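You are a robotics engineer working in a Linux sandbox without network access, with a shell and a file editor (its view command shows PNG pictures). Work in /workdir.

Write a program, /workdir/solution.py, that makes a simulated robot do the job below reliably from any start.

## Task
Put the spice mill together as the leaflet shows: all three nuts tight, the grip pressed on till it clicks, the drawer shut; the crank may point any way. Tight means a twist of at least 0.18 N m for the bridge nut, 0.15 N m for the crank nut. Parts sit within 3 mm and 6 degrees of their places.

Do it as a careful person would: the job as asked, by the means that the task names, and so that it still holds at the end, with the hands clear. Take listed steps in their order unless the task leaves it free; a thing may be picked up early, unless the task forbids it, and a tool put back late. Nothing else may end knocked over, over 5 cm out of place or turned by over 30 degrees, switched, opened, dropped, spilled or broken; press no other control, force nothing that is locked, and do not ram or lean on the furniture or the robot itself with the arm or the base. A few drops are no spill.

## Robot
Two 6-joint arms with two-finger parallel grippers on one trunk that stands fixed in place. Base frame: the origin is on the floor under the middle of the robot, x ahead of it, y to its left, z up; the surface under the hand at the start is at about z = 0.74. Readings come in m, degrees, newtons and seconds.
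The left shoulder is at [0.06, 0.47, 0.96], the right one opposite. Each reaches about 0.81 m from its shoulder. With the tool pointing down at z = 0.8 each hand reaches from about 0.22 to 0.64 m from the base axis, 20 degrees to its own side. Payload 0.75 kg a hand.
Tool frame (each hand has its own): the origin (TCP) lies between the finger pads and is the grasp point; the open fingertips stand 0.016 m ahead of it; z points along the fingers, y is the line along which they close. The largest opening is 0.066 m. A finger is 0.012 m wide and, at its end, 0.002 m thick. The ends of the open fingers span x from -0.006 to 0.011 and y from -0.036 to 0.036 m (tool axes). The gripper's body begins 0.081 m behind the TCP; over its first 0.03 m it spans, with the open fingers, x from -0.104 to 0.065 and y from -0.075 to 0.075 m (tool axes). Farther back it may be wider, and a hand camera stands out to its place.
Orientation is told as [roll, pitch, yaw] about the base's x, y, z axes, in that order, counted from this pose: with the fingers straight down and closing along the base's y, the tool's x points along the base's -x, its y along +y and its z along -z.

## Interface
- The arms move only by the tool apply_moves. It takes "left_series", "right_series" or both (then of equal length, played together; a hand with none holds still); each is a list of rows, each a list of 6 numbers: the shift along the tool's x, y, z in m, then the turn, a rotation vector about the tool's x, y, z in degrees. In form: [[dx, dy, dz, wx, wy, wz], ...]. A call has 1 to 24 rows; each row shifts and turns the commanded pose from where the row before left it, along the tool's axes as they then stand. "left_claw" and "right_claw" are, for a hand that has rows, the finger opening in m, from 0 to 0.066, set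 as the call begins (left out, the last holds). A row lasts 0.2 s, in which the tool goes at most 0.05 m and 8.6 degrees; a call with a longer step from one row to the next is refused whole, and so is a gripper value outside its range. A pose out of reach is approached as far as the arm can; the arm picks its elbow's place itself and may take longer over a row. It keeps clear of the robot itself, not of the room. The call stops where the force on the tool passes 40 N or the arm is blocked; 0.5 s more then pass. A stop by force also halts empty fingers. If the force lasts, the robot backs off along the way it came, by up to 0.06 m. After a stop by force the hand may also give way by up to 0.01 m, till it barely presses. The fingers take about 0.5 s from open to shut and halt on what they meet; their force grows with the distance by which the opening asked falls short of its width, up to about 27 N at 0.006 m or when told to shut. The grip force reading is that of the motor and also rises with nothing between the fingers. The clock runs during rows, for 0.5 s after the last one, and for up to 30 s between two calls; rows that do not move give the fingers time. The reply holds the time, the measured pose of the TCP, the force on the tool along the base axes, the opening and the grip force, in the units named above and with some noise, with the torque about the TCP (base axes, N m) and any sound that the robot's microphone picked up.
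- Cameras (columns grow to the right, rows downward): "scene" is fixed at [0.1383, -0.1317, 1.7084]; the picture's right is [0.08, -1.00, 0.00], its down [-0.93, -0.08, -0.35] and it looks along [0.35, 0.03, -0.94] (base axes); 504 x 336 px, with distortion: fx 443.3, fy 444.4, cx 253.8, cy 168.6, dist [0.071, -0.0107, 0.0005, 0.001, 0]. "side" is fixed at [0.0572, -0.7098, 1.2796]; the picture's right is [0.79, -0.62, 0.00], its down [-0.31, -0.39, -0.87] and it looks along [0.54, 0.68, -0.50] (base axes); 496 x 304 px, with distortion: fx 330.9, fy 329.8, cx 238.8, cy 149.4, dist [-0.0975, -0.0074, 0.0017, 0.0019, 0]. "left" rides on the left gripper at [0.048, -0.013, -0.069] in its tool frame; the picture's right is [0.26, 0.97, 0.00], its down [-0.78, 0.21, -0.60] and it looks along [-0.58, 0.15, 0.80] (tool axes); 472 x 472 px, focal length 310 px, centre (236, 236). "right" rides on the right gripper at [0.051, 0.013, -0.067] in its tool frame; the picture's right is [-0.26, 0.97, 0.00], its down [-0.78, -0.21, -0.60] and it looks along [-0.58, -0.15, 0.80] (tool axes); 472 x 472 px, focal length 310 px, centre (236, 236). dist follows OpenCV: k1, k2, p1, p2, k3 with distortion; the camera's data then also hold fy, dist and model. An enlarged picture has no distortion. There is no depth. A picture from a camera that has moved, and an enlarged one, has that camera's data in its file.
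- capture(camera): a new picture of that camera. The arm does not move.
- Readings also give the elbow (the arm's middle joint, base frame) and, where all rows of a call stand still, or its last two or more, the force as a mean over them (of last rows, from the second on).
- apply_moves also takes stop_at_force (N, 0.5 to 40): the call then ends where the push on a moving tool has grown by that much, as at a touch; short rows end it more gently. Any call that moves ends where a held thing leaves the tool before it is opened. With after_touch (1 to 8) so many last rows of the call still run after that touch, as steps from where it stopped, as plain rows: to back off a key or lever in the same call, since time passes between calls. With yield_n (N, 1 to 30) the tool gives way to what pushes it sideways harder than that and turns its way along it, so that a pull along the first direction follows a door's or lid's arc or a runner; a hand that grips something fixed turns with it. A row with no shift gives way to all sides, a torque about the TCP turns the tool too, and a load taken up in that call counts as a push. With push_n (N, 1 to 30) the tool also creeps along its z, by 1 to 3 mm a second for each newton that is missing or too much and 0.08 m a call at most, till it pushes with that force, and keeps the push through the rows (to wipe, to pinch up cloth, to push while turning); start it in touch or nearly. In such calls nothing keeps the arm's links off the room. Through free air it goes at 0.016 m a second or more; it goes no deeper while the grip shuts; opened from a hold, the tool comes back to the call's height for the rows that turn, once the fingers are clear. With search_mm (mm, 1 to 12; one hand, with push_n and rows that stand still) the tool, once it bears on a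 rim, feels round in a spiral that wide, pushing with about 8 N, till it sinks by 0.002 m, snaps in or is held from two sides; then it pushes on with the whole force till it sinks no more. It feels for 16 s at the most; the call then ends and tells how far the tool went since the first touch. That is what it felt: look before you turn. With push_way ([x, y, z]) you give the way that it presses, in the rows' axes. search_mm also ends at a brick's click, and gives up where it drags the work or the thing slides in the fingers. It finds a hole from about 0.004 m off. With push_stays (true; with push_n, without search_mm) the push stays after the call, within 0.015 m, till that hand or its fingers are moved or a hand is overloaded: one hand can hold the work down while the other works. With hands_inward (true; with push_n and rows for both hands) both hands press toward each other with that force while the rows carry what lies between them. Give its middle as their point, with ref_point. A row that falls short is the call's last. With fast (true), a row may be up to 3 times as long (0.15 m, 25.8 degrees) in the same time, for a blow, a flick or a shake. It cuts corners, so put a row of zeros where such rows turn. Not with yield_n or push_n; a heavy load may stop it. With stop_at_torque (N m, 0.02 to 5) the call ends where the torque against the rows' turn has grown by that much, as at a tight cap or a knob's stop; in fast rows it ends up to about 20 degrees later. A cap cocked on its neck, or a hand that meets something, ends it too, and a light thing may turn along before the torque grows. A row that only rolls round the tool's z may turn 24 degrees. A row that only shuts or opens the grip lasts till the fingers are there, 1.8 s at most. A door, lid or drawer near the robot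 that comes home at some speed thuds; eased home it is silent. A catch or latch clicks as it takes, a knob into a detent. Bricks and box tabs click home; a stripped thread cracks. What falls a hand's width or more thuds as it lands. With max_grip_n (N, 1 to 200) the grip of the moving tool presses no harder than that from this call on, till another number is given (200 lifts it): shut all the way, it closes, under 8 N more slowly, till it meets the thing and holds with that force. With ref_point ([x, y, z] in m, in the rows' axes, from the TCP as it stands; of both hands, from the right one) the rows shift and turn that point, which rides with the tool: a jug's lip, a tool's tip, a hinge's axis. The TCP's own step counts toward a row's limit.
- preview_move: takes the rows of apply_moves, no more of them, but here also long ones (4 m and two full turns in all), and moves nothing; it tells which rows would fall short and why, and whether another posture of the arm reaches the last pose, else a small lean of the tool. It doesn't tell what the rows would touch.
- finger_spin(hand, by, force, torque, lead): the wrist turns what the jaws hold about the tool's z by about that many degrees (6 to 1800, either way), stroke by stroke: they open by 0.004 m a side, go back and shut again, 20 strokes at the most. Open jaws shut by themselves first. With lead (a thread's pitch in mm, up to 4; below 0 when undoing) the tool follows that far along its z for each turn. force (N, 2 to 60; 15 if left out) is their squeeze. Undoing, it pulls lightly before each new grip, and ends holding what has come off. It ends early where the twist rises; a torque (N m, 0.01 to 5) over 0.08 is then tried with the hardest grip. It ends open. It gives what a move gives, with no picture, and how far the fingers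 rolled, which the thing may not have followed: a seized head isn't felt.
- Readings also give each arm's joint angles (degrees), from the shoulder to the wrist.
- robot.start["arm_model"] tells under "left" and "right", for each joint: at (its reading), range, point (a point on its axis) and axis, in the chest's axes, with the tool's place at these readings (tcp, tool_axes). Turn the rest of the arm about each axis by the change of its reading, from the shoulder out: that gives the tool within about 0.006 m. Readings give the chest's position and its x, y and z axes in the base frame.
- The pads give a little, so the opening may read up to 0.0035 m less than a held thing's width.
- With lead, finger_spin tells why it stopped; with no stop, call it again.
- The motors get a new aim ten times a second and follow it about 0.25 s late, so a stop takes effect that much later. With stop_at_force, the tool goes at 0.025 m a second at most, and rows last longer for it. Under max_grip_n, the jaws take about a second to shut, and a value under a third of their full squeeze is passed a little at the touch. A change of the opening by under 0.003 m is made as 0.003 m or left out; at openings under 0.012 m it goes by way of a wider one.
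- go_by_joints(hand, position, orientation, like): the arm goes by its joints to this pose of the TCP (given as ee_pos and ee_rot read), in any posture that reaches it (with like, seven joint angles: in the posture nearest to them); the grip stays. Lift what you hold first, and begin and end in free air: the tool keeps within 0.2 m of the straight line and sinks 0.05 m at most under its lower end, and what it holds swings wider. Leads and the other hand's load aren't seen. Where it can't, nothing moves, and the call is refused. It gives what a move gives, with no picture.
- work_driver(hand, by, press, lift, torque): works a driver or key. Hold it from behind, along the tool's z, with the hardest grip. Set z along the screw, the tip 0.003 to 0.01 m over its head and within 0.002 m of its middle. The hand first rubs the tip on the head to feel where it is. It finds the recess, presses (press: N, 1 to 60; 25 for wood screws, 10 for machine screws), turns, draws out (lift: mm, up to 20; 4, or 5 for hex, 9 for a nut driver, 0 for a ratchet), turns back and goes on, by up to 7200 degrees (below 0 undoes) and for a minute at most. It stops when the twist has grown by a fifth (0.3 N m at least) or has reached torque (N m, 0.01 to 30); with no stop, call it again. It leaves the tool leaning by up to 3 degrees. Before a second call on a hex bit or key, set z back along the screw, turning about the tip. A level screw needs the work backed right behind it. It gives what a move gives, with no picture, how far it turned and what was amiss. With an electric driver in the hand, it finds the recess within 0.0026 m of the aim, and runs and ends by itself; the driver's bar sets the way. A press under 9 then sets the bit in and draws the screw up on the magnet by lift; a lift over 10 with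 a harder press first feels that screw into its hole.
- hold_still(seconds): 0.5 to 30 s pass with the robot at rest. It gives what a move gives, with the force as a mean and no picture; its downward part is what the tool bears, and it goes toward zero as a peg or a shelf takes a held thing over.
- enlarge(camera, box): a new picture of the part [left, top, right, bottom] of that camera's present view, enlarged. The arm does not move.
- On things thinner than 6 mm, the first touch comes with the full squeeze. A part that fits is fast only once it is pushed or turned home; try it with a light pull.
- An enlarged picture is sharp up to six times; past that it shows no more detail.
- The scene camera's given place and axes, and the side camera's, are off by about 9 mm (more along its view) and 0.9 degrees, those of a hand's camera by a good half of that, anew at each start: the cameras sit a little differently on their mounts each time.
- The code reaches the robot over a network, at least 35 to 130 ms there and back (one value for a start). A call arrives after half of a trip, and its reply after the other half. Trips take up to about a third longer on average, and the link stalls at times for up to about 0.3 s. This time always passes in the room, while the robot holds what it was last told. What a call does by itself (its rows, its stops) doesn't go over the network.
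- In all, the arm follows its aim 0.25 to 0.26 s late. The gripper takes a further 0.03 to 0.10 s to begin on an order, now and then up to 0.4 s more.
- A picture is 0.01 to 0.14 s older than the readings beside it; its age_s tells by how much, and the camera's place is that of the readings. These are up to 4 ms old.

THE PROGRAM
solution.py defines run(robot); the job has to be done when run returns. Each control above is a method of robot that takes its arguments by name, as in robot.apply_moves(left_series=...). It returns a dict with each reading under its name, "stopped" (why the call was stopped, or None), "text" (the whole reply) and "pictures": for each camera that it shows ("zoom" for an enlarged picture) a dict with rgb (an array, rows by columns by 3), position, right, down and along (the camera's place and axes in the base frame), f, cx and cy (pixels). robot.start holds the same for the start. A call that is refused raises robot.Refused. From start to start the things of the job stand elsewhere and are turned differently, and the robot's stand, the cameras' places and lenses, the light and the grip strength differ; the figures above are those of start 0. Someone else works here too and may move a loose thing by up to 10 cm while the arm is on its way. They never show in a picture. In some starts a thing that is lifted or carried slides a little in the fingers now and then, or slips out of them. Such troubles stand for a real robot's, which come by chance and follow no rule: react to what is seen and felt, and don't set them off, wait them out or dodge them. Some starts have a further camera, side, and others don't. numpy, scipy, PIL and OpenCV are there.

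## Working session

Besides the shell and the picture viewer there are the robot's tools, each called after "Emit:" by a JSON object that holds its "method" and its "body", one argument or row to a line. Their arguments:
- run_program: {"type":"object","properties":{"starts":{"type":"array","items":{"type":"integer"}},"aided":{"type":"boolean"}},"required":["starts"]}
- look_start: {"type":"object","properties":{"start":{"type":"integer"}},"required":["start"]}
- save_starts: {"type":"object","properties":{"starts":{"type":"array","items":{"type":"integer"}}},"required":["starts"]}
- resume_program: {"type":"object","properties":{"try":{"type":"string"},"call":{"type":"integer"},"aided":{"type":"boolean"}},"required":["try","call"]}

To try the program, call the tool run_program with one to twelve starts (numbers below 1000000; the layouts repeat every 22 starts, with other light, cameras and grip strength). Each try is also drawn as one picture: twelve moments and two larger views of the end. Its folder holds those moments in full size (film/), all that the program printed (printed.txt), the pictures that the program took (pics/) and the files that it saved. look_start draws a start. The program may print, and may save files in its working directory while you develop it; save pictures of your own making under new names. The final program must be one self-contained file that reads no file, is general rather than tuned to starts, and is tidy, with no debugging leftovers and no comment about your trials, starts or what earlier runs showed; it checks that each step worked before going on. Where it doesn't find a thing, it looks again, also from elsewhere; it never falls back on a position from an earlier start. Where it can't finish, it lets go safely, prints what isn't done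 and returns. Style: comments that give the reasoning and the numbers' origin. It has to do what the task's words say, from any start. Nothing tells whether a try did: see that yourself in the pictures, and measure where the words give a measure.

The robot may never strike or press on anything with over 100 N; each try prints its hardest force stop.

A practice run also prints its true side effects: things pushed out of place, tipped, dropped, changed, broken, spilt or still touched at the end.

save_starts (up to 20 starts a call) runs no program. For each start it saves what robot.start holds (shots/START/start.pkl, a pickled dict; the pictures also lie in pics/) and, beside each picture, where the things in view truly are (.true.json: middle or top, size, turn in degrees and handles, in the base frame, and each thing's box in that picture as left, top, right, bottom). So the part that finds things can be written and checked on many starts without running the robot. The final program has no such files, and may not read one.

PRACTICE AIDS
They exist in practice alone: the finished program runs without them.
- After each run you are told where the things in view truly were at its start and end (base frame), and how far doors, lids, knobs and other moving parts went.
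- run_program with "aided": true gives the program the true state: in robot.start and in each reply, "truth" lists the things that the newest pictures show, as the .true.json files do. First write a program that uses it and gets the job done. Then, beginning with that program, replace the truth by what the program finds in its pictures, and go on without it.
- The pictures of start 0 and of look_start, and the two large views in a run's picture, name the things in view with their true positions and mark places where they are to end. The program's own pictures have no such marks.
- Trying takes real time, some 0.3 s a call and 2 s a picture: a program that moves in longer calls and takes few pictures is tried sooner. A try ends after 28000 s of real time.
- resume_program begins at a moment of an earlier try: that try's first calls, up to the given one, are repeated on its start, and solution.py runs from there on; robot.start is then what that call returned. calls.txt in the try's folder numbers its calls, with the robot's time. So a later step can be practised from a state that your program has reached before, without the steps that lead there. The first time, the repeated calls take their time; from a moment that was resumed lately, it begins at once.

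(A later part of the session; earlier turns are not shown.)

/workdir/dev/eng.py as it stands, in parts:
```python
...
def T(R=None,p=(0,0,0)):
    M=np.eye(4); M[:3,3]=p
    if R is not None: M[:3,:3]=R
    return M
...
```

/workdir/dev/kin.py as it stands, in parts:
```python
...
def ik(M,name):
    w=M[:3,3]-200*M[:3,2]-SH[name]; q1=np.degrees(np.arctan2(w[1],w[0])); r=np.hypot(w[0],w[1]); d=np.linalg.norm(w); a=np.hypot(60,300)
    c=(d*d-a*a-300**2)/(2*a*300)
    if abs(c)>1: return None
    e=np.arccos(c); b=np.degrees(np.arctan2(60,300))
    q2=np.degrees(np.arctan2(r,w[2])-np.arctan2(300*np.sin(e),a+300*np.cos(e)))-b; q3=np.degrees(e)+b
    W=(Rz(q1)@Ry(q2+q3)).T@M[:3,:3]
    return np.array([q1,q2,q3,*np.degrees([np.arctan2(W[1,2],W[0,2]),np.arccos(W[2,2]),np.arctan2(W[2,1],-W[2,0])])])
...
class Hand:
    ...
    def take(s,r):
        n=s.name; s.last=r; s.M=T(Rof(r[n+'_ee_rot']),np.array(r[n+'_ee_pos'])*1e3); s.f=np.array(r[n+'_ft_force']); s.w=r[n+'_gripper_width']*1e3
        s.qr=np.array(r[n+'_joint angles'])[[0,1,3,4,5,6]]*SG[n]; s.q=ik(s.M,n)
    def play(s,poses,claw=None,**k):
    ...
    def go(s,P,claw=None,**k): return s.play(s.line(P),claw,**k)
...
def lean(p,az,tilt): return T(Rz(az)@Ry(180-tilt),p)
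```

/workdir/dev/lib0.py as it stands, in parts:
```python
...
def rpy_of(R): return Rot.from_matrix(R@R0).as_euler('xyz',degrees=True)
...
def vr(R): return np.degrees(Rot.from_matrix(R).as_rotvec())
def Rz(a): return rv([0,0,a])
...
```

```bash
cd /workdir && cat > solution.py <<'E'
import sys; sys.path.insert(0,'/workdir/dev')
from kin import *
np.set_printoptions(precision=2,suppress=True,linewidth=200)
def run(robot):
    h=Hand(robot,'right')
    P=lean([520,-80,950],40,30); h.go(T(p=[0,0,30])@P); h.go(P)
    def sh(tag): print(tag,h.last['t'],Rz(-40)@(h.M[:3,3]-h.C[:3,3]),Rz(-40)@vr(h.M[:3,:3]@h.C[:3,:3].T),h.q-ik(h.C,'right'),h.f,h.last['right_wrist_torque'])
    sh('at')
    for i in range(10): h.play([h.C]); sh('zero')
    for i in range(4): h.play([h.C]*5); sh('zero5')
    for i in range(8): h.play([T(p=[0,0,-1])@h.C]); sh('down1')
    for i in range(6): h.play([T(p=[0,0,-0.5*k])@h.C for k in range(1,11)]); sh('down5')
    d=Rz(40)@[0,1,0]
    for i in range(8): h.play([T(p=d*0.5)@h.C]); sh('side.5')
    for i in range(8): h.play([T(p=-d*0.5)@h.C]); sh('side-.5')
    d=Rz(40)@[1,0,0]
    for i in range(8): h.play([T(p=d*0.5)@h.C]); sh('out.5')
    for i in range(8): h.play([T(p=-d*0.5)@h.C]); sh('out-.5')
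    for i in range(4): h.play([T(p=[0,0,-5])@h.C],stop_at_force=5); sh('guard5')
    for i in range(3):
        P=T(p=[0,0,10*i])@h.C
        r=robot.go_by_joints(hand='right',position=list(P[:3,3]/1e3),orientation=list(rpy_of(P[:3,:3]))); h.take(r); h.C=P; sh('gbj')
        h.play([h.C]); sh('zero')
    print(r['text'])
E
```

```text
(no output)
```

Emit:
{"method": "run_program", "body": {
  "starts": [4],
  "aided": true
}}

```text
start 4: the program ran to its end; ended at 71 s after 72 calls; force stops 0; side effects: none; picture: runs/010_start4/film.png
truly, at the start (base frame, m): spice drawer middle [0.524, -0.171, 0.756], turned 22.0 degrees; burr spindle middle [0.697, 0.129, 0.805], turned -90.0 degrees; ring burr middle [0.487, 0.367, 0.753], turned -27.0 degrees; copper hopper middle [0.543, 0.259, 0.757], turned -71.0 degrees; mill bridge middle [0.638, -0.199, 0.747], turned -85.0 degrees; mill crank middle [0.469, 0.136, 0.752], turned 64.0 degrees; bridge nut middle [0.492, -0.322, 0.748], turned 177.0 degrees; bridge nut middle [0.559, -0.314, 0.748], turned 114.0 degrees; crank nut middle [0.44, -0.237, 0.749], turned 49.0 degrees; crank grip middle [0.397, -0.133, 0.752], turned 170.0 degrees; spindle block middle [0.697, 0.129, 0.749], turned -90.0 degrees
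truly, at the end (base frame, m): spice drawer middle [0.524, -0.171, 0.756], turned 22.0 degrees; burr spindle middle [0.697, 0.129, 0.805], turned -90.0 degrees; ring burr middle [0.487, 0.367, 0.753], turned -27.0 degrees; copper hopper middle [0.543, 0.259, 0.757], turned -71.0 degrees; mill bridge middle [0.638, -0.199, 0.747], turned -85.0 degrees; mill crank middle [0.469, 0.136, 0.752], turned 64.0 degrees; bridge nut middle [0.492, -0.322, 0.748], turned 177.0 degrees; bridge nut middle [0.559, -0.314, 0.748], turned 114.0 degrees; crank nut middle [0.44, -0.237, 0.749], turned 49.0 degrees; crank grip middle [0.397, -0.133, 0.752], turned 170.0 degrees; spindle block middle [0.697, 0.129, 0.749], turned -90.0 degrees; leaflet middle [0.859, 0.004, 0.873], turned -88.0 degrees
[2.43 0.46 3.4 ] [-0.   0.2  0.3] [-0.01  0.39 -1.44  0.23  1.25 -0.44] [ 1.1  0.3 -0.3] [-0.05, 0.01, 0.01]
out-.5 61.1 [2.71 0.51 3.1 ] [-0.   0.2  0.3] [-0.    0.47 -1.51  0.22  1.24 -0.43] [ 1.1  0.5 -0.4] [-0.06, 0.07, -0.03]
out-.5 61.8 [1.68 0.23 0.2 ] [-0.   0.5  0.3] [-0.03  0.58 -1.24  0.25  1.16 -0.47] [1.7 0.7 0.6] [-0.04, 0.06, -0.03]
out-.5 62.6 [2.1 0.3 0. ] [-0.   0.5  0.3] [-0.03  0.68 -1.38  0.24  1.19 -0.46] [1.8 0.5 1.1] [-0.03, 0.07, -0.01]
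out-.5 63.4 [ 2.04  0.25 -1.6 ] [-0.   0.5  0.3] [-0.03  0.77 -1.21  0.25  0.94 -0.47] [1.2 1.8 0.1] [-0.04, 0.03, 0.02]
guard5 64.2 [2.54 0.22 2.1 ] [-0.   0.2  0.3] [-0.04  0.47 -1.33  0.25  1.05 -0.48] [0.8 1.4 0.6] [-0.03, 0.08, -0.02]
guard5 64.9 [1.84 0.02 4.3 ] [-0.   0.1  0.3] [-0.06  0.13 -1.13  0.27  1.1  -0.52] [0.6 0.4 1.3] [-0.03, 0.06, -0.02]
guard5 65.7 [1.61 0.21 6.5 ] [ 0.  -0.2  0.3] [-0.04 -0.23 -0.84  0.26  0.87 -0.49] [1.  0.8 0.2] [0.02, 0.03, -0.02]
guard5 66.5 [2.19 0.12 8.4 ] [ 0.  -0.2  0.3] [-0.05 -0.26 -1.17  0.27  1.23 -0.51] [-0.3  0.4  0.5] [-0.03, 0.02, -0.03]
gbj 67.3 [-1.79 -0.58 -4.6 ] [ 0.   0.6 -0.2] [-0.03  0.27  0.25 -0.13  0.09  0.25] [-0.6 -0.1  1. ] [0.0, -0.04, 0.0]
zero 68.0 [-2.   -0.67 -6.4 ] [ 0.   0.7 -0.2] [-0.04  0.41  0.33 -0.12 -0.04  0.24] [-0.9 -0.7  0.5] [0.04, -0.03, 0.01]
gbj 68.8 [ -5.26  -0.67 -17.6 ] [ 0.   2.  -0.2] [-0.04  1.18  0.78 -0.1   0.04  0.22] [-1.  -1.6 -1. ] [0.04, -0.04, 0.02]
zero 69.6 [ -5.2  -0.6 -17.3] [ 0.   1.9 -0.2] [-0.03  1.13  0.85 -0.11 -0.08  0.24] [-1.4 -0.5 -0.4] [0.0, -0.04, -0.01]
gbj 70.5 [ -5.35  -0.47 -28.5 ] [ 0.01  3.   -0.2 ] [-0.02  2.28  0.68 -0.09  0.04  0.24] [ 0.4  0.  -2.3] [0.04, -0.06, -0.01]
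zero 71.2 [ -5.42  -0.54 -28.  ] [ 0.01  3.   -0.2 ] [-0.03  2.23  0.66 -0.09  0.1   0.22] [ 0.8 -0.1 -1.3] [0.03, -0.02, 0.03]
t: 70.5
left_ee_pos: [0.3444, 0.0727, 1.0079]
left_ee_rot: [0.7, 0.5, -0.2]
left_ft_force: [-0.5, -1.1, 0.0]
left_wrist_torque: [-0.04, 0.05, -0.01]
left_gripper_width: 0.0659
left_grasp_force: 0.1
left_joint angles: [54.4, 27.6, 0.0, 60.6, 0.1, 92.6, 54.1]
left_elbow: [0.1719, 0.3141, 1.1979]
right_ee_pos: [0.5162, -0.0838, 0.8935]
right_ee_rot: [0.0, -27.0, 39.8]
right_ft_force: [0.4, 0.0, -2.3]
right_wrist_torque: [0.04, -0.06, -0.01]
right_gripper_width: 0.0659
right_grasp_force: 0.1
right_joint angles: [40.3, 35.7, 0.0, 73.3, -0.4, 44.1, 0.7]
right_elbow: [0.23, -0.325, 1.1691]
chest position: [0.0, 0.0001, 0.9602]
chest axes: [[1.0, 0.0, 0.0], [0.0, 1.0, 0.0], [0.0, 0.0, 1.0]]
```

```bash
cd /workdir && cat runs/010_start4/printed.txt | head -75
```

```text
at 3.0 [0.17 0.51 5.2 ] [ 0.  -0.2  0.2] [ 0.02 -0.3  -0.43  0.12  0.53 -0.24] [-0.2  0.6  1. ] [-0.06, -0.02, 0.03]
zero 3.7 [0.17 0.51 4.7 ] [ 0.  -0.3  0.2] [ 0.02 -0.34 -0.23  0.12  0.27 -0.24] [-0.1  0.3  2.1] [-0.07, 0.03, 0.02]
zero 4.5 [0.03 0.5  4.4 ] [ 0.  -0.3  0.2] [ 0.02 -0.36 -0.15  0.12  0.2  -0.24] [-0.2  1.1  2. ] [-0.06, 0.03, -0.04]
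zero 5.3 [-0.04  0.42  4.1 ] [ 0.  -0.2  0.2] [ 0.01 -0.3  -0.22  0.13  0.32 -0.25] [-0.4  0.1  1. ] [-0.05, 0.04, -0.01]
zero 6.1 [-0.11  0.49  3.9 ] [ 0.  -0.2  0.2] [ 0.02 -0.31 -0.17  0.12  0.27 -0.24] [ 0.5 -0.5  2. ] [-0.02, 0.05, 0.02]
zero 6.8 [0.23 0.59 3.9 ] [ 0.  -0.2  0.2] [ 0.03 -0.23 -0.29  0.12  0.33 -0.23] [-0.7  0.4  1. ] [-0.03, 0.0, -0.03]
zero 7.6 [0.17 0.51 3.6 ] [ 0.  -0.2  0.2] [ 0.02 -0.23 -0.23  0.12  0.27 -0.24] [ 0.9 -0.6  0.7] [-0.03, 0.07, 0.02]
zero 8.4 [0.09 0.58 3.4 ] [ 0.  -0.2  0.2] [ 0.03 -0.24 -0.18  0.12  0.22 -0.23] [ 0.3 -0.6  0. ] [-0.07, 0.01, -0.03]
zero 9.2 [-0.19  0.55  3.  ] [ 0.  -0.1  0.2] [ 0.02 -0.23 -0.16  0.12  0.29 -0.23] [-0.8 -0.3  0.3] [-0.05, 0.01, 0.02]
zero 9.9 [-0.25  0.47  2.8 ] [ 0.  -0.1  0.2] [ 0.01 -0.23 -0.11  0.12  0.25 -0.24] [ 0.3 -0.6  0.7] [-0.03, -0.01, 0.02]
zero 10.7 [-0.25  0.47  2.7 ] [ 0.  -0.1  0.1] [ 0.03 -0.23 -0.1   0.04  0.23 -0.09] [-0.6 -0.1  1.3] [-0.06, 0.04, -0.03]
zero5 12.3 [-0.47  0.53  2.4 ] [ 0.  -0.1  0.1] [ 0.04 -0.26  0.02  0.04  0.15 -0.08] [0.2 0.  1.1] [-0.04, 0.01, 0.08]
zero5 13.8 [-0.47  0.53  2.1 ] [ 0.  -0.   0.1] [ 0.04 -0.19 -0.08  0.04  0.27 -0.08] [-0.6 -0.9  1.5] [0.01, 0.0, 0.02]
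zero5 15.4 [-0.13  0.63  1.7 ] [ 0.  -0.   0.1] [ 0.05 -0.1  -0.16  0.03  0.26 -0.06] [-0.4 -0.1  0.7] [-0.04, 0.03, 0.0]
zero5 17.0 [-0.19  0.55  1.5 ] [ 0.  -0.   0.1] [ 0.04 -0.11 -0.11  0.04  0.22 -0.08] [-0.7 -0.3 -0.3] [-0.04, -0.03, -0.01]
down1 17.8 [0.16 0.65 2.5 ] [ 0.  -0.1  0.3] [ 0.01 -0.13 -0.23  0.19  0.26 -0.37] [0.1 0.1 0.6] [-0.06, 0.05, 0.0]
down1 18.5 [0.51 0.61 3.2 ] [ 0.  -0.3  0.2] [ 0.03 -0.2  -0.17  0.11  0.08 -0.22] [-0.2  0.7  0.2] [-0.07, 0.03, 0.0]
down1 19.3 [0.45 0.54 4.1 ] [ 0.  -0.2  0.2] [ 0.02 -0.2  -0.39  0.12  0.39 -0.24] [-0.9 -0.5  1.6] [-0.06, 0.05, 0.0]
down1 20.1 [0.39 0.46 2.6 ] [-0.  -0.   0.3] [-0.01 -0.04 -0.45  0.21  0.48 -0.41] [-1.5 -0.8  0. ] [-0.06, 0.03, 0.02]
down1 20.9 [0.6  0.41 3.2 ] [ 0.  -0.1  0.2] [ 0.01 -0.07 -0.46  0.13  0.44 -0.26] [-1.1 -0.9  0.8] [-0.06, 0.05, 0.0]
down1 21.6 [1.03 0.44 4.2 ] [ 0.  -0.2  0.2] [ 0.01 -0.09 -0.6   0.13  0.49 -0.25] [0.8 0.3 1.7] [-0.03, 0.06, -0.01]
down1 22.4 [1.31 0.47 4.4 ] [ 0.  -0.3  0.2] [ 0.01 -0.09 -0.59  0.13  0.39 -0.25] [0.6 0.  1.2] [-0.02, 0.02, 0.02]
down1 23.2 [0.62 0.27 3.  ] [ 0.  -0.2  0.2] [-0.01 -0.12 -0.31  0.14  0.23 -0.28] [0.6 0.4 0.9] [-0.04, 0.04, 0.02]
down5 25.8 [1.26 0.25 4.8 ] [ 0.  -0.3  0.2] [-0.01 -0.14 -0.6   0.15  0.44 -0.29] [-0.1  0.3  1.6] [-0.06, 0.02, 0.03]
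down5 28.3 [1.96 0.31 6.5 ] [ 0.  -0.3  0.2] [-0.01 -0.09 -1.02  0.14  0.81 -0.28] [0.1 0.3 0.4] [-0.06, 0.02, 0.0]
down5 30.9 [1.69 0.15 7.4 ] [ 0.  -0.3  0.2] [-0.02 -0.21 -0.99  0.16  0.9  -0.31] [-1.2  0.   0.9] [-0.09, 0.07, 0.01]
down5 33.5 [2.69 0.09 6.2 ] [ 0.  -0.3  0.2] [-0.03  0.04 -1.2   0.17  0.86 -0.32] [-0.1 -0.3  1. ] [-0.04, 0.03, 0.0]
down5 36.1 [1.69 0.15 5.4 ] [ 0.  -0.1  0.2] [-0.02 -0.03 -0.99  0.16  0.92 -0.32] [1.8 0.3 0.5] [-0.08, 0.01, 0.03]
down5 38.6 [1.97 0.17 6.7 ] [ 0.  -0.1  0.3] [-0.04 -0.06 -1.19  0.25  1.15 -0.48] [-0.5 -0.9 -0.4] [-0.02, 0.04, 0.0]
side.5 39.4 [ 1.74 -0.13  6.2 ] [-0.  -0.   0.3] [-0.08 -0.03 -1.18  0.28  1.21 -0.53] [-0.6 -1.2  1.2] [-0.05, 0.03, 0.02]
side.5 40.2 [ 1.75 -0.78  6.1 ] [ 0.  -0.   0.2] [-0.13 -0.02 -1.18  0.25  1.2  -0.47] [-1.  -0.3  0. ] [0.01, 0.01, 0.0]
side.5 40.9 [ 1.82 -1.2   6.  ] [ 0.  -0.1  0.2] [-0.18 -0.06 -1.07  0.28  1.02 -0.54] [ 1.4 -1.1  1.1] [-0.02, 0.06, 0.01]
side.5 41.7 [ 1.82 -1.7   5.7 ] [ 0.  -0.   0.2] [-0.23  0.01 -1.16  0.32  1.15 -0.62] [0.2 0.2 0.8] [-0.03, 0.05, 0.01]
side.5 42.5 [ 1.61 -2.29  5.6 ] [ 0.  -0.   0.2] [-0.3  -0.02 -1.08  0.37  1.1  -0.71] [0.  0.  0.9] [-0.01, 0.04, -0.02]
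side.5 43.3 [ 1.72 -1.57  5.2 ] [ 0.  -0.   0.2] [-0.22  0.02 -1.08  0.32  1.05 -0.6 ] [-0.3 -0.8  0.1] [0.0, 0.01, 0.01]
side.5 44.0 [ 1.63 -1.09  5.  ] [ 0.  -0.   0.2] [-0.17  0.02 -1.03  0.28  1.01 -0.52] [ 1.3 -0.1  1.2] [-0.02, 0.04, -0.02]
side.5 44.8 [ 1.65 -0.95  5.  ] [ 0.  -0.   0.1] [-0.13  0.02 -1.04  0.18  1.01 -0.34] [0.4 0.6 0.5] [-0.03, 0.07, 0.01]
side-.5 45.6 [ 1.64 -0.3   4.9 ] [ 0.  -0.   0.1] [-0.06  0.03 -1.02  0.12  1.   -0.23] [-0.9 -1.   0.2] [-0.01, 0.04, 0.02]
side-.5 46.4 [1.64 0.2  4.8 ] [ 0.  -0.   0.1] [ 0.    0.03 -1.02  0.08  0.98 -0.15] [-0.7 -1.4  0.5] [0.0, 0.01, 0.0]
side-.5 47.1 [1.64 0.7  4.7 ] [-0.   0.1  0.1] [ 0.06  0.09 -1.14  0.04  1.14 -0.07] [0.3 0.3 0.4] [-0.01, -0.02, 0.02]
side-.5 47.9 [1.56 1.26 4.6 ] [-0.   0.1  0.2] [ 0.1   0.08 -1.1   0.08  1.12 -0.15] [-1.4 -1.2  0.6] [0.01, -0.02, 0.02]
side-.5 48.7 [1.63 0.91 4.6 ] [-0.   0.1  0.3] [ 0.04  0.1  -1.12  0.2   1.13 -0.37] [-1.8 -1.3  0.2] [-0.02, 0.01, 0.01]
side-.5 49.5 [1.71 1.35 4.5 ] [-0.   0.1  0.3] [ 0.09  0.12 -1.14  0.16  1.12 -0.3 ] [-1.8 -0.9 -0.3] [0.01, 0.03, -0.01]
side-.5 50.2 [1.74 1.57 4.3 ] [-0.   0.1  0.3] [ 0.12  0.14 -1.14  0.14  1.1  -0.26] [-0.4 -0.7  1.1] [-0.02, 0.06, -0.02]
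side-.5 51.0 [1.46 1.12 4.2 ] [-0.   0.1  0.3] [ 0.07  0.09 -1.03  0.17  1.04 -0.33] [-1.4 -0.3  0.9] [-0.03, -0.04, 0.02]
out.5 51.8 [1.08 0.63 4.2 ] [-0.   0.1  0.3] [ 0.01  0.01 -0.89  0.21  0.98 -0.41] [-1.8 -1.2 -0.6] [0.02, -0.03, -0.02]
out.5 52.5 [0.67 0.43 4.2 ] [-0.   0.1  0.3] [-0.01 -0.07 -0.74  0.23  0.92 -0.44] [-1.8 -1.5  0. ] [0.03, -0.05, 0.01]
out.5 53.3 [0.73 0.48 4.3 ] [-0.   0.1  0.3] [-0.01 -0.07 -0.78  0.23  0.94 -0.43] [-2.5 -1.9 -0.5] [0.03, -0.07, 0.0]
out.5 54.1 [0.87 0.46 4.4 ] [-0.   0.1  0.3] [-0.01 -0.04 -0.84  0.23  0.98 -0.43] [-3.1 -2.  -0.5] [0.01, -0.06, -0.03]
out.5 54.9 [0.45 0.4  4.4 ] [-0.   0.1  0.3] [-0.01 -0.13 -0.69  0.23  0.91 -0.44] [-2.4 -1.7 -0.2] [0.03, -0.04, -0.01]
out.5 55.6 [0.8  0.33 4.9 ] [-0.   0.1  0.3] [-0.02 -0.08 -0.86  0.24  1.05 -0.45] [-2.7 -2.6 -0.3] [0.05, -0.04, 0.03]
out.5 56.4 [1.15 0.41 3.8 ] [-0.   0.1  0.3] [-0.01  0.06 -0.89  0.23  0.93 -0.44] [-2.  -2.5 -0.2] [0.03, -0.02, 0.03]
out.5 57.2 [0.79 0.42 3.9 ] [-0.   0.1  0.3] [-0.01 -0.02 -0.77  0.23  0.89 -0.44] [-3.3 -2.6 -0.4] [0.04, -0.06, -0.03]
out-.5 58.0 [1.37 0.35 3.9 ] [-0.   0.1  0.3] [-0.02  0.09 -0.98  0.24  0.98 -0.45] [-0.5 -0.4  0.2] [0.01, 0.01, -0.01]
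out-.5 58.8 [1.87 0.35 3.8 ] [-0.   0.1  0.3] [-0.02  0.2  -1.15  0.24  1.05 -0.45] [-1.2  0.6  0.4] [0.02, 0.0, 0.0]
out-.5 59.5 [2.37 0.35 3.7 ] [-0.   0.1  0.3] [-0.02  0.31 -1.32  0.24  1.11 -0.45] [-0.2 -0.4  0.5] [-0.02, -0.01, -0.01]
out-.5 60.3 [2.43 0.46 3.4 ] [-0.   0.2  0.3] [-0.01  0.39 -1.44  0.23  1.25 -0.44] [ 1.1  0.3 -0.3] [-0.05, 0.01, 0.01]
out-.5 61.1 [2.71 0.51 3.1 ] [-0.   0.2  0.3] [-0.    0.47 -1.51  0.22  1.24 -0.43] [ 1.1  0.5 -0.4] [-0.06, 0.07, -0.03]
out-.5 61.8 [1.68 0.23 0.2 ] [-0.   0.5  0.3] [-0.03  0.58 -1.24  0.25  1.16 -0.47] [1.7 0.7 0.6] [-0.04, 0.06, -0.03]
out-.5 62.6 [2.1 0.3 0. ] [-0.   0.5  0.3] [-0.03  0.68 -1.38  0.24  1.19 -0.46] [1.8 0.5 1.1] [-0.03, 0.07, -0.01]
out-.5 63.4 [ 2.04  0.25 -1.6 ] [-0.   0.5  0.3] [-0.03  0.77 -1.21  0.25  0.94 -0.47] [1.2 1.8 0.1] [-0.04, 0.03, 0.02]
guard5 64.2 [2.54 0.22 2.1 ] [-0.   0.2  0.3] [-0.04  0.47 -1.33  0.25  1.05 -0.48] [0.8 1.4 0.6] [-0.03, 0.08, -0.02]
guard5 64.9 [1.84 0.02 4.3 ] [-0.   0.1  0.3] [-0.06  0.13 -1.13  0.27  1.1  -0.52] [0.6 0.4 1.3] [-0.03, 0.06, -0.02]
guard5 65.7 [1.61 0.21 6.5 ] [ 0.  -0.2  0.3] [-0.04 -0.23 -0.84  0.26  0.87 -0.49] [1.  0.8 0.2] [0.02, 0.03, -0.02]
guard5 66.5 [2.19 0.12 8.4 ] [ 0.  -0.2  0.3] [-0.05 -0.26 -1.17  0.27  1.23 -0.51] [-0.3  0.4  0.5] [-0.03, 0.02, -0.03]
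gbj 67.3 [-1.79 -0.58 -4.6 ] [ 0.   0.6 -0.2] [-0.03  0.27  0.25 -0.13  0.09  0.25] [-0.6 -0.1  1. ] [0.0, -0.04, 0.0]
zero 68.0 [-2.   -0.67 -6.4 ] [ 0.   0.7 -0.2] [-0.04  0.41  0.33 -0.12 -0.04  0.24] [-0.9 -0.7  0.5] [0.04, -0.03, 0.01]
gbj 68.8 [ -5.26  -0.67 -17.6 ] [ 0.   2.  -0.2] [-0.04  1.18  0.78 -0.1   0.04  0.22] [-1.  -1.6 -1. ] [0.04, -0.04, 0.02]
zero 69.6 [ -5.2  -0.6 -17.3] [ 0.   1.9 -0.2] [-0.03  1.13  0.85 -0.11 -0.08  0.24] [-1.4 -0.5 -0.4] [0.0, -0.04, -0.01]
gbj 70.5 [ -5.35  -0.47 -28.5 ] [ 0.01  3.   -0.2 ] [-0.02  2.28  0.68 -0.09  0.04  0.24] [ 0.4  0.  -2.3] [0.04, -0.06, -0.01]
zero 71.2 [ -5.42  -0.54 -28.  ] [ 0.01  3.   -0.2 ] [-0.03  2.23  0.66 -0.09  0.1   0.22] [ 0.8 -0.1 -1.3] [0.03, -0.02, 0.03]
t: 70.5
left_ee_pos: [0.3444, 0.0727, 1.0079]
left_ee_rot: [0.7, 0.5, -0.2]
left_ft_force: [-0.5, -1.1, 0.0]
```

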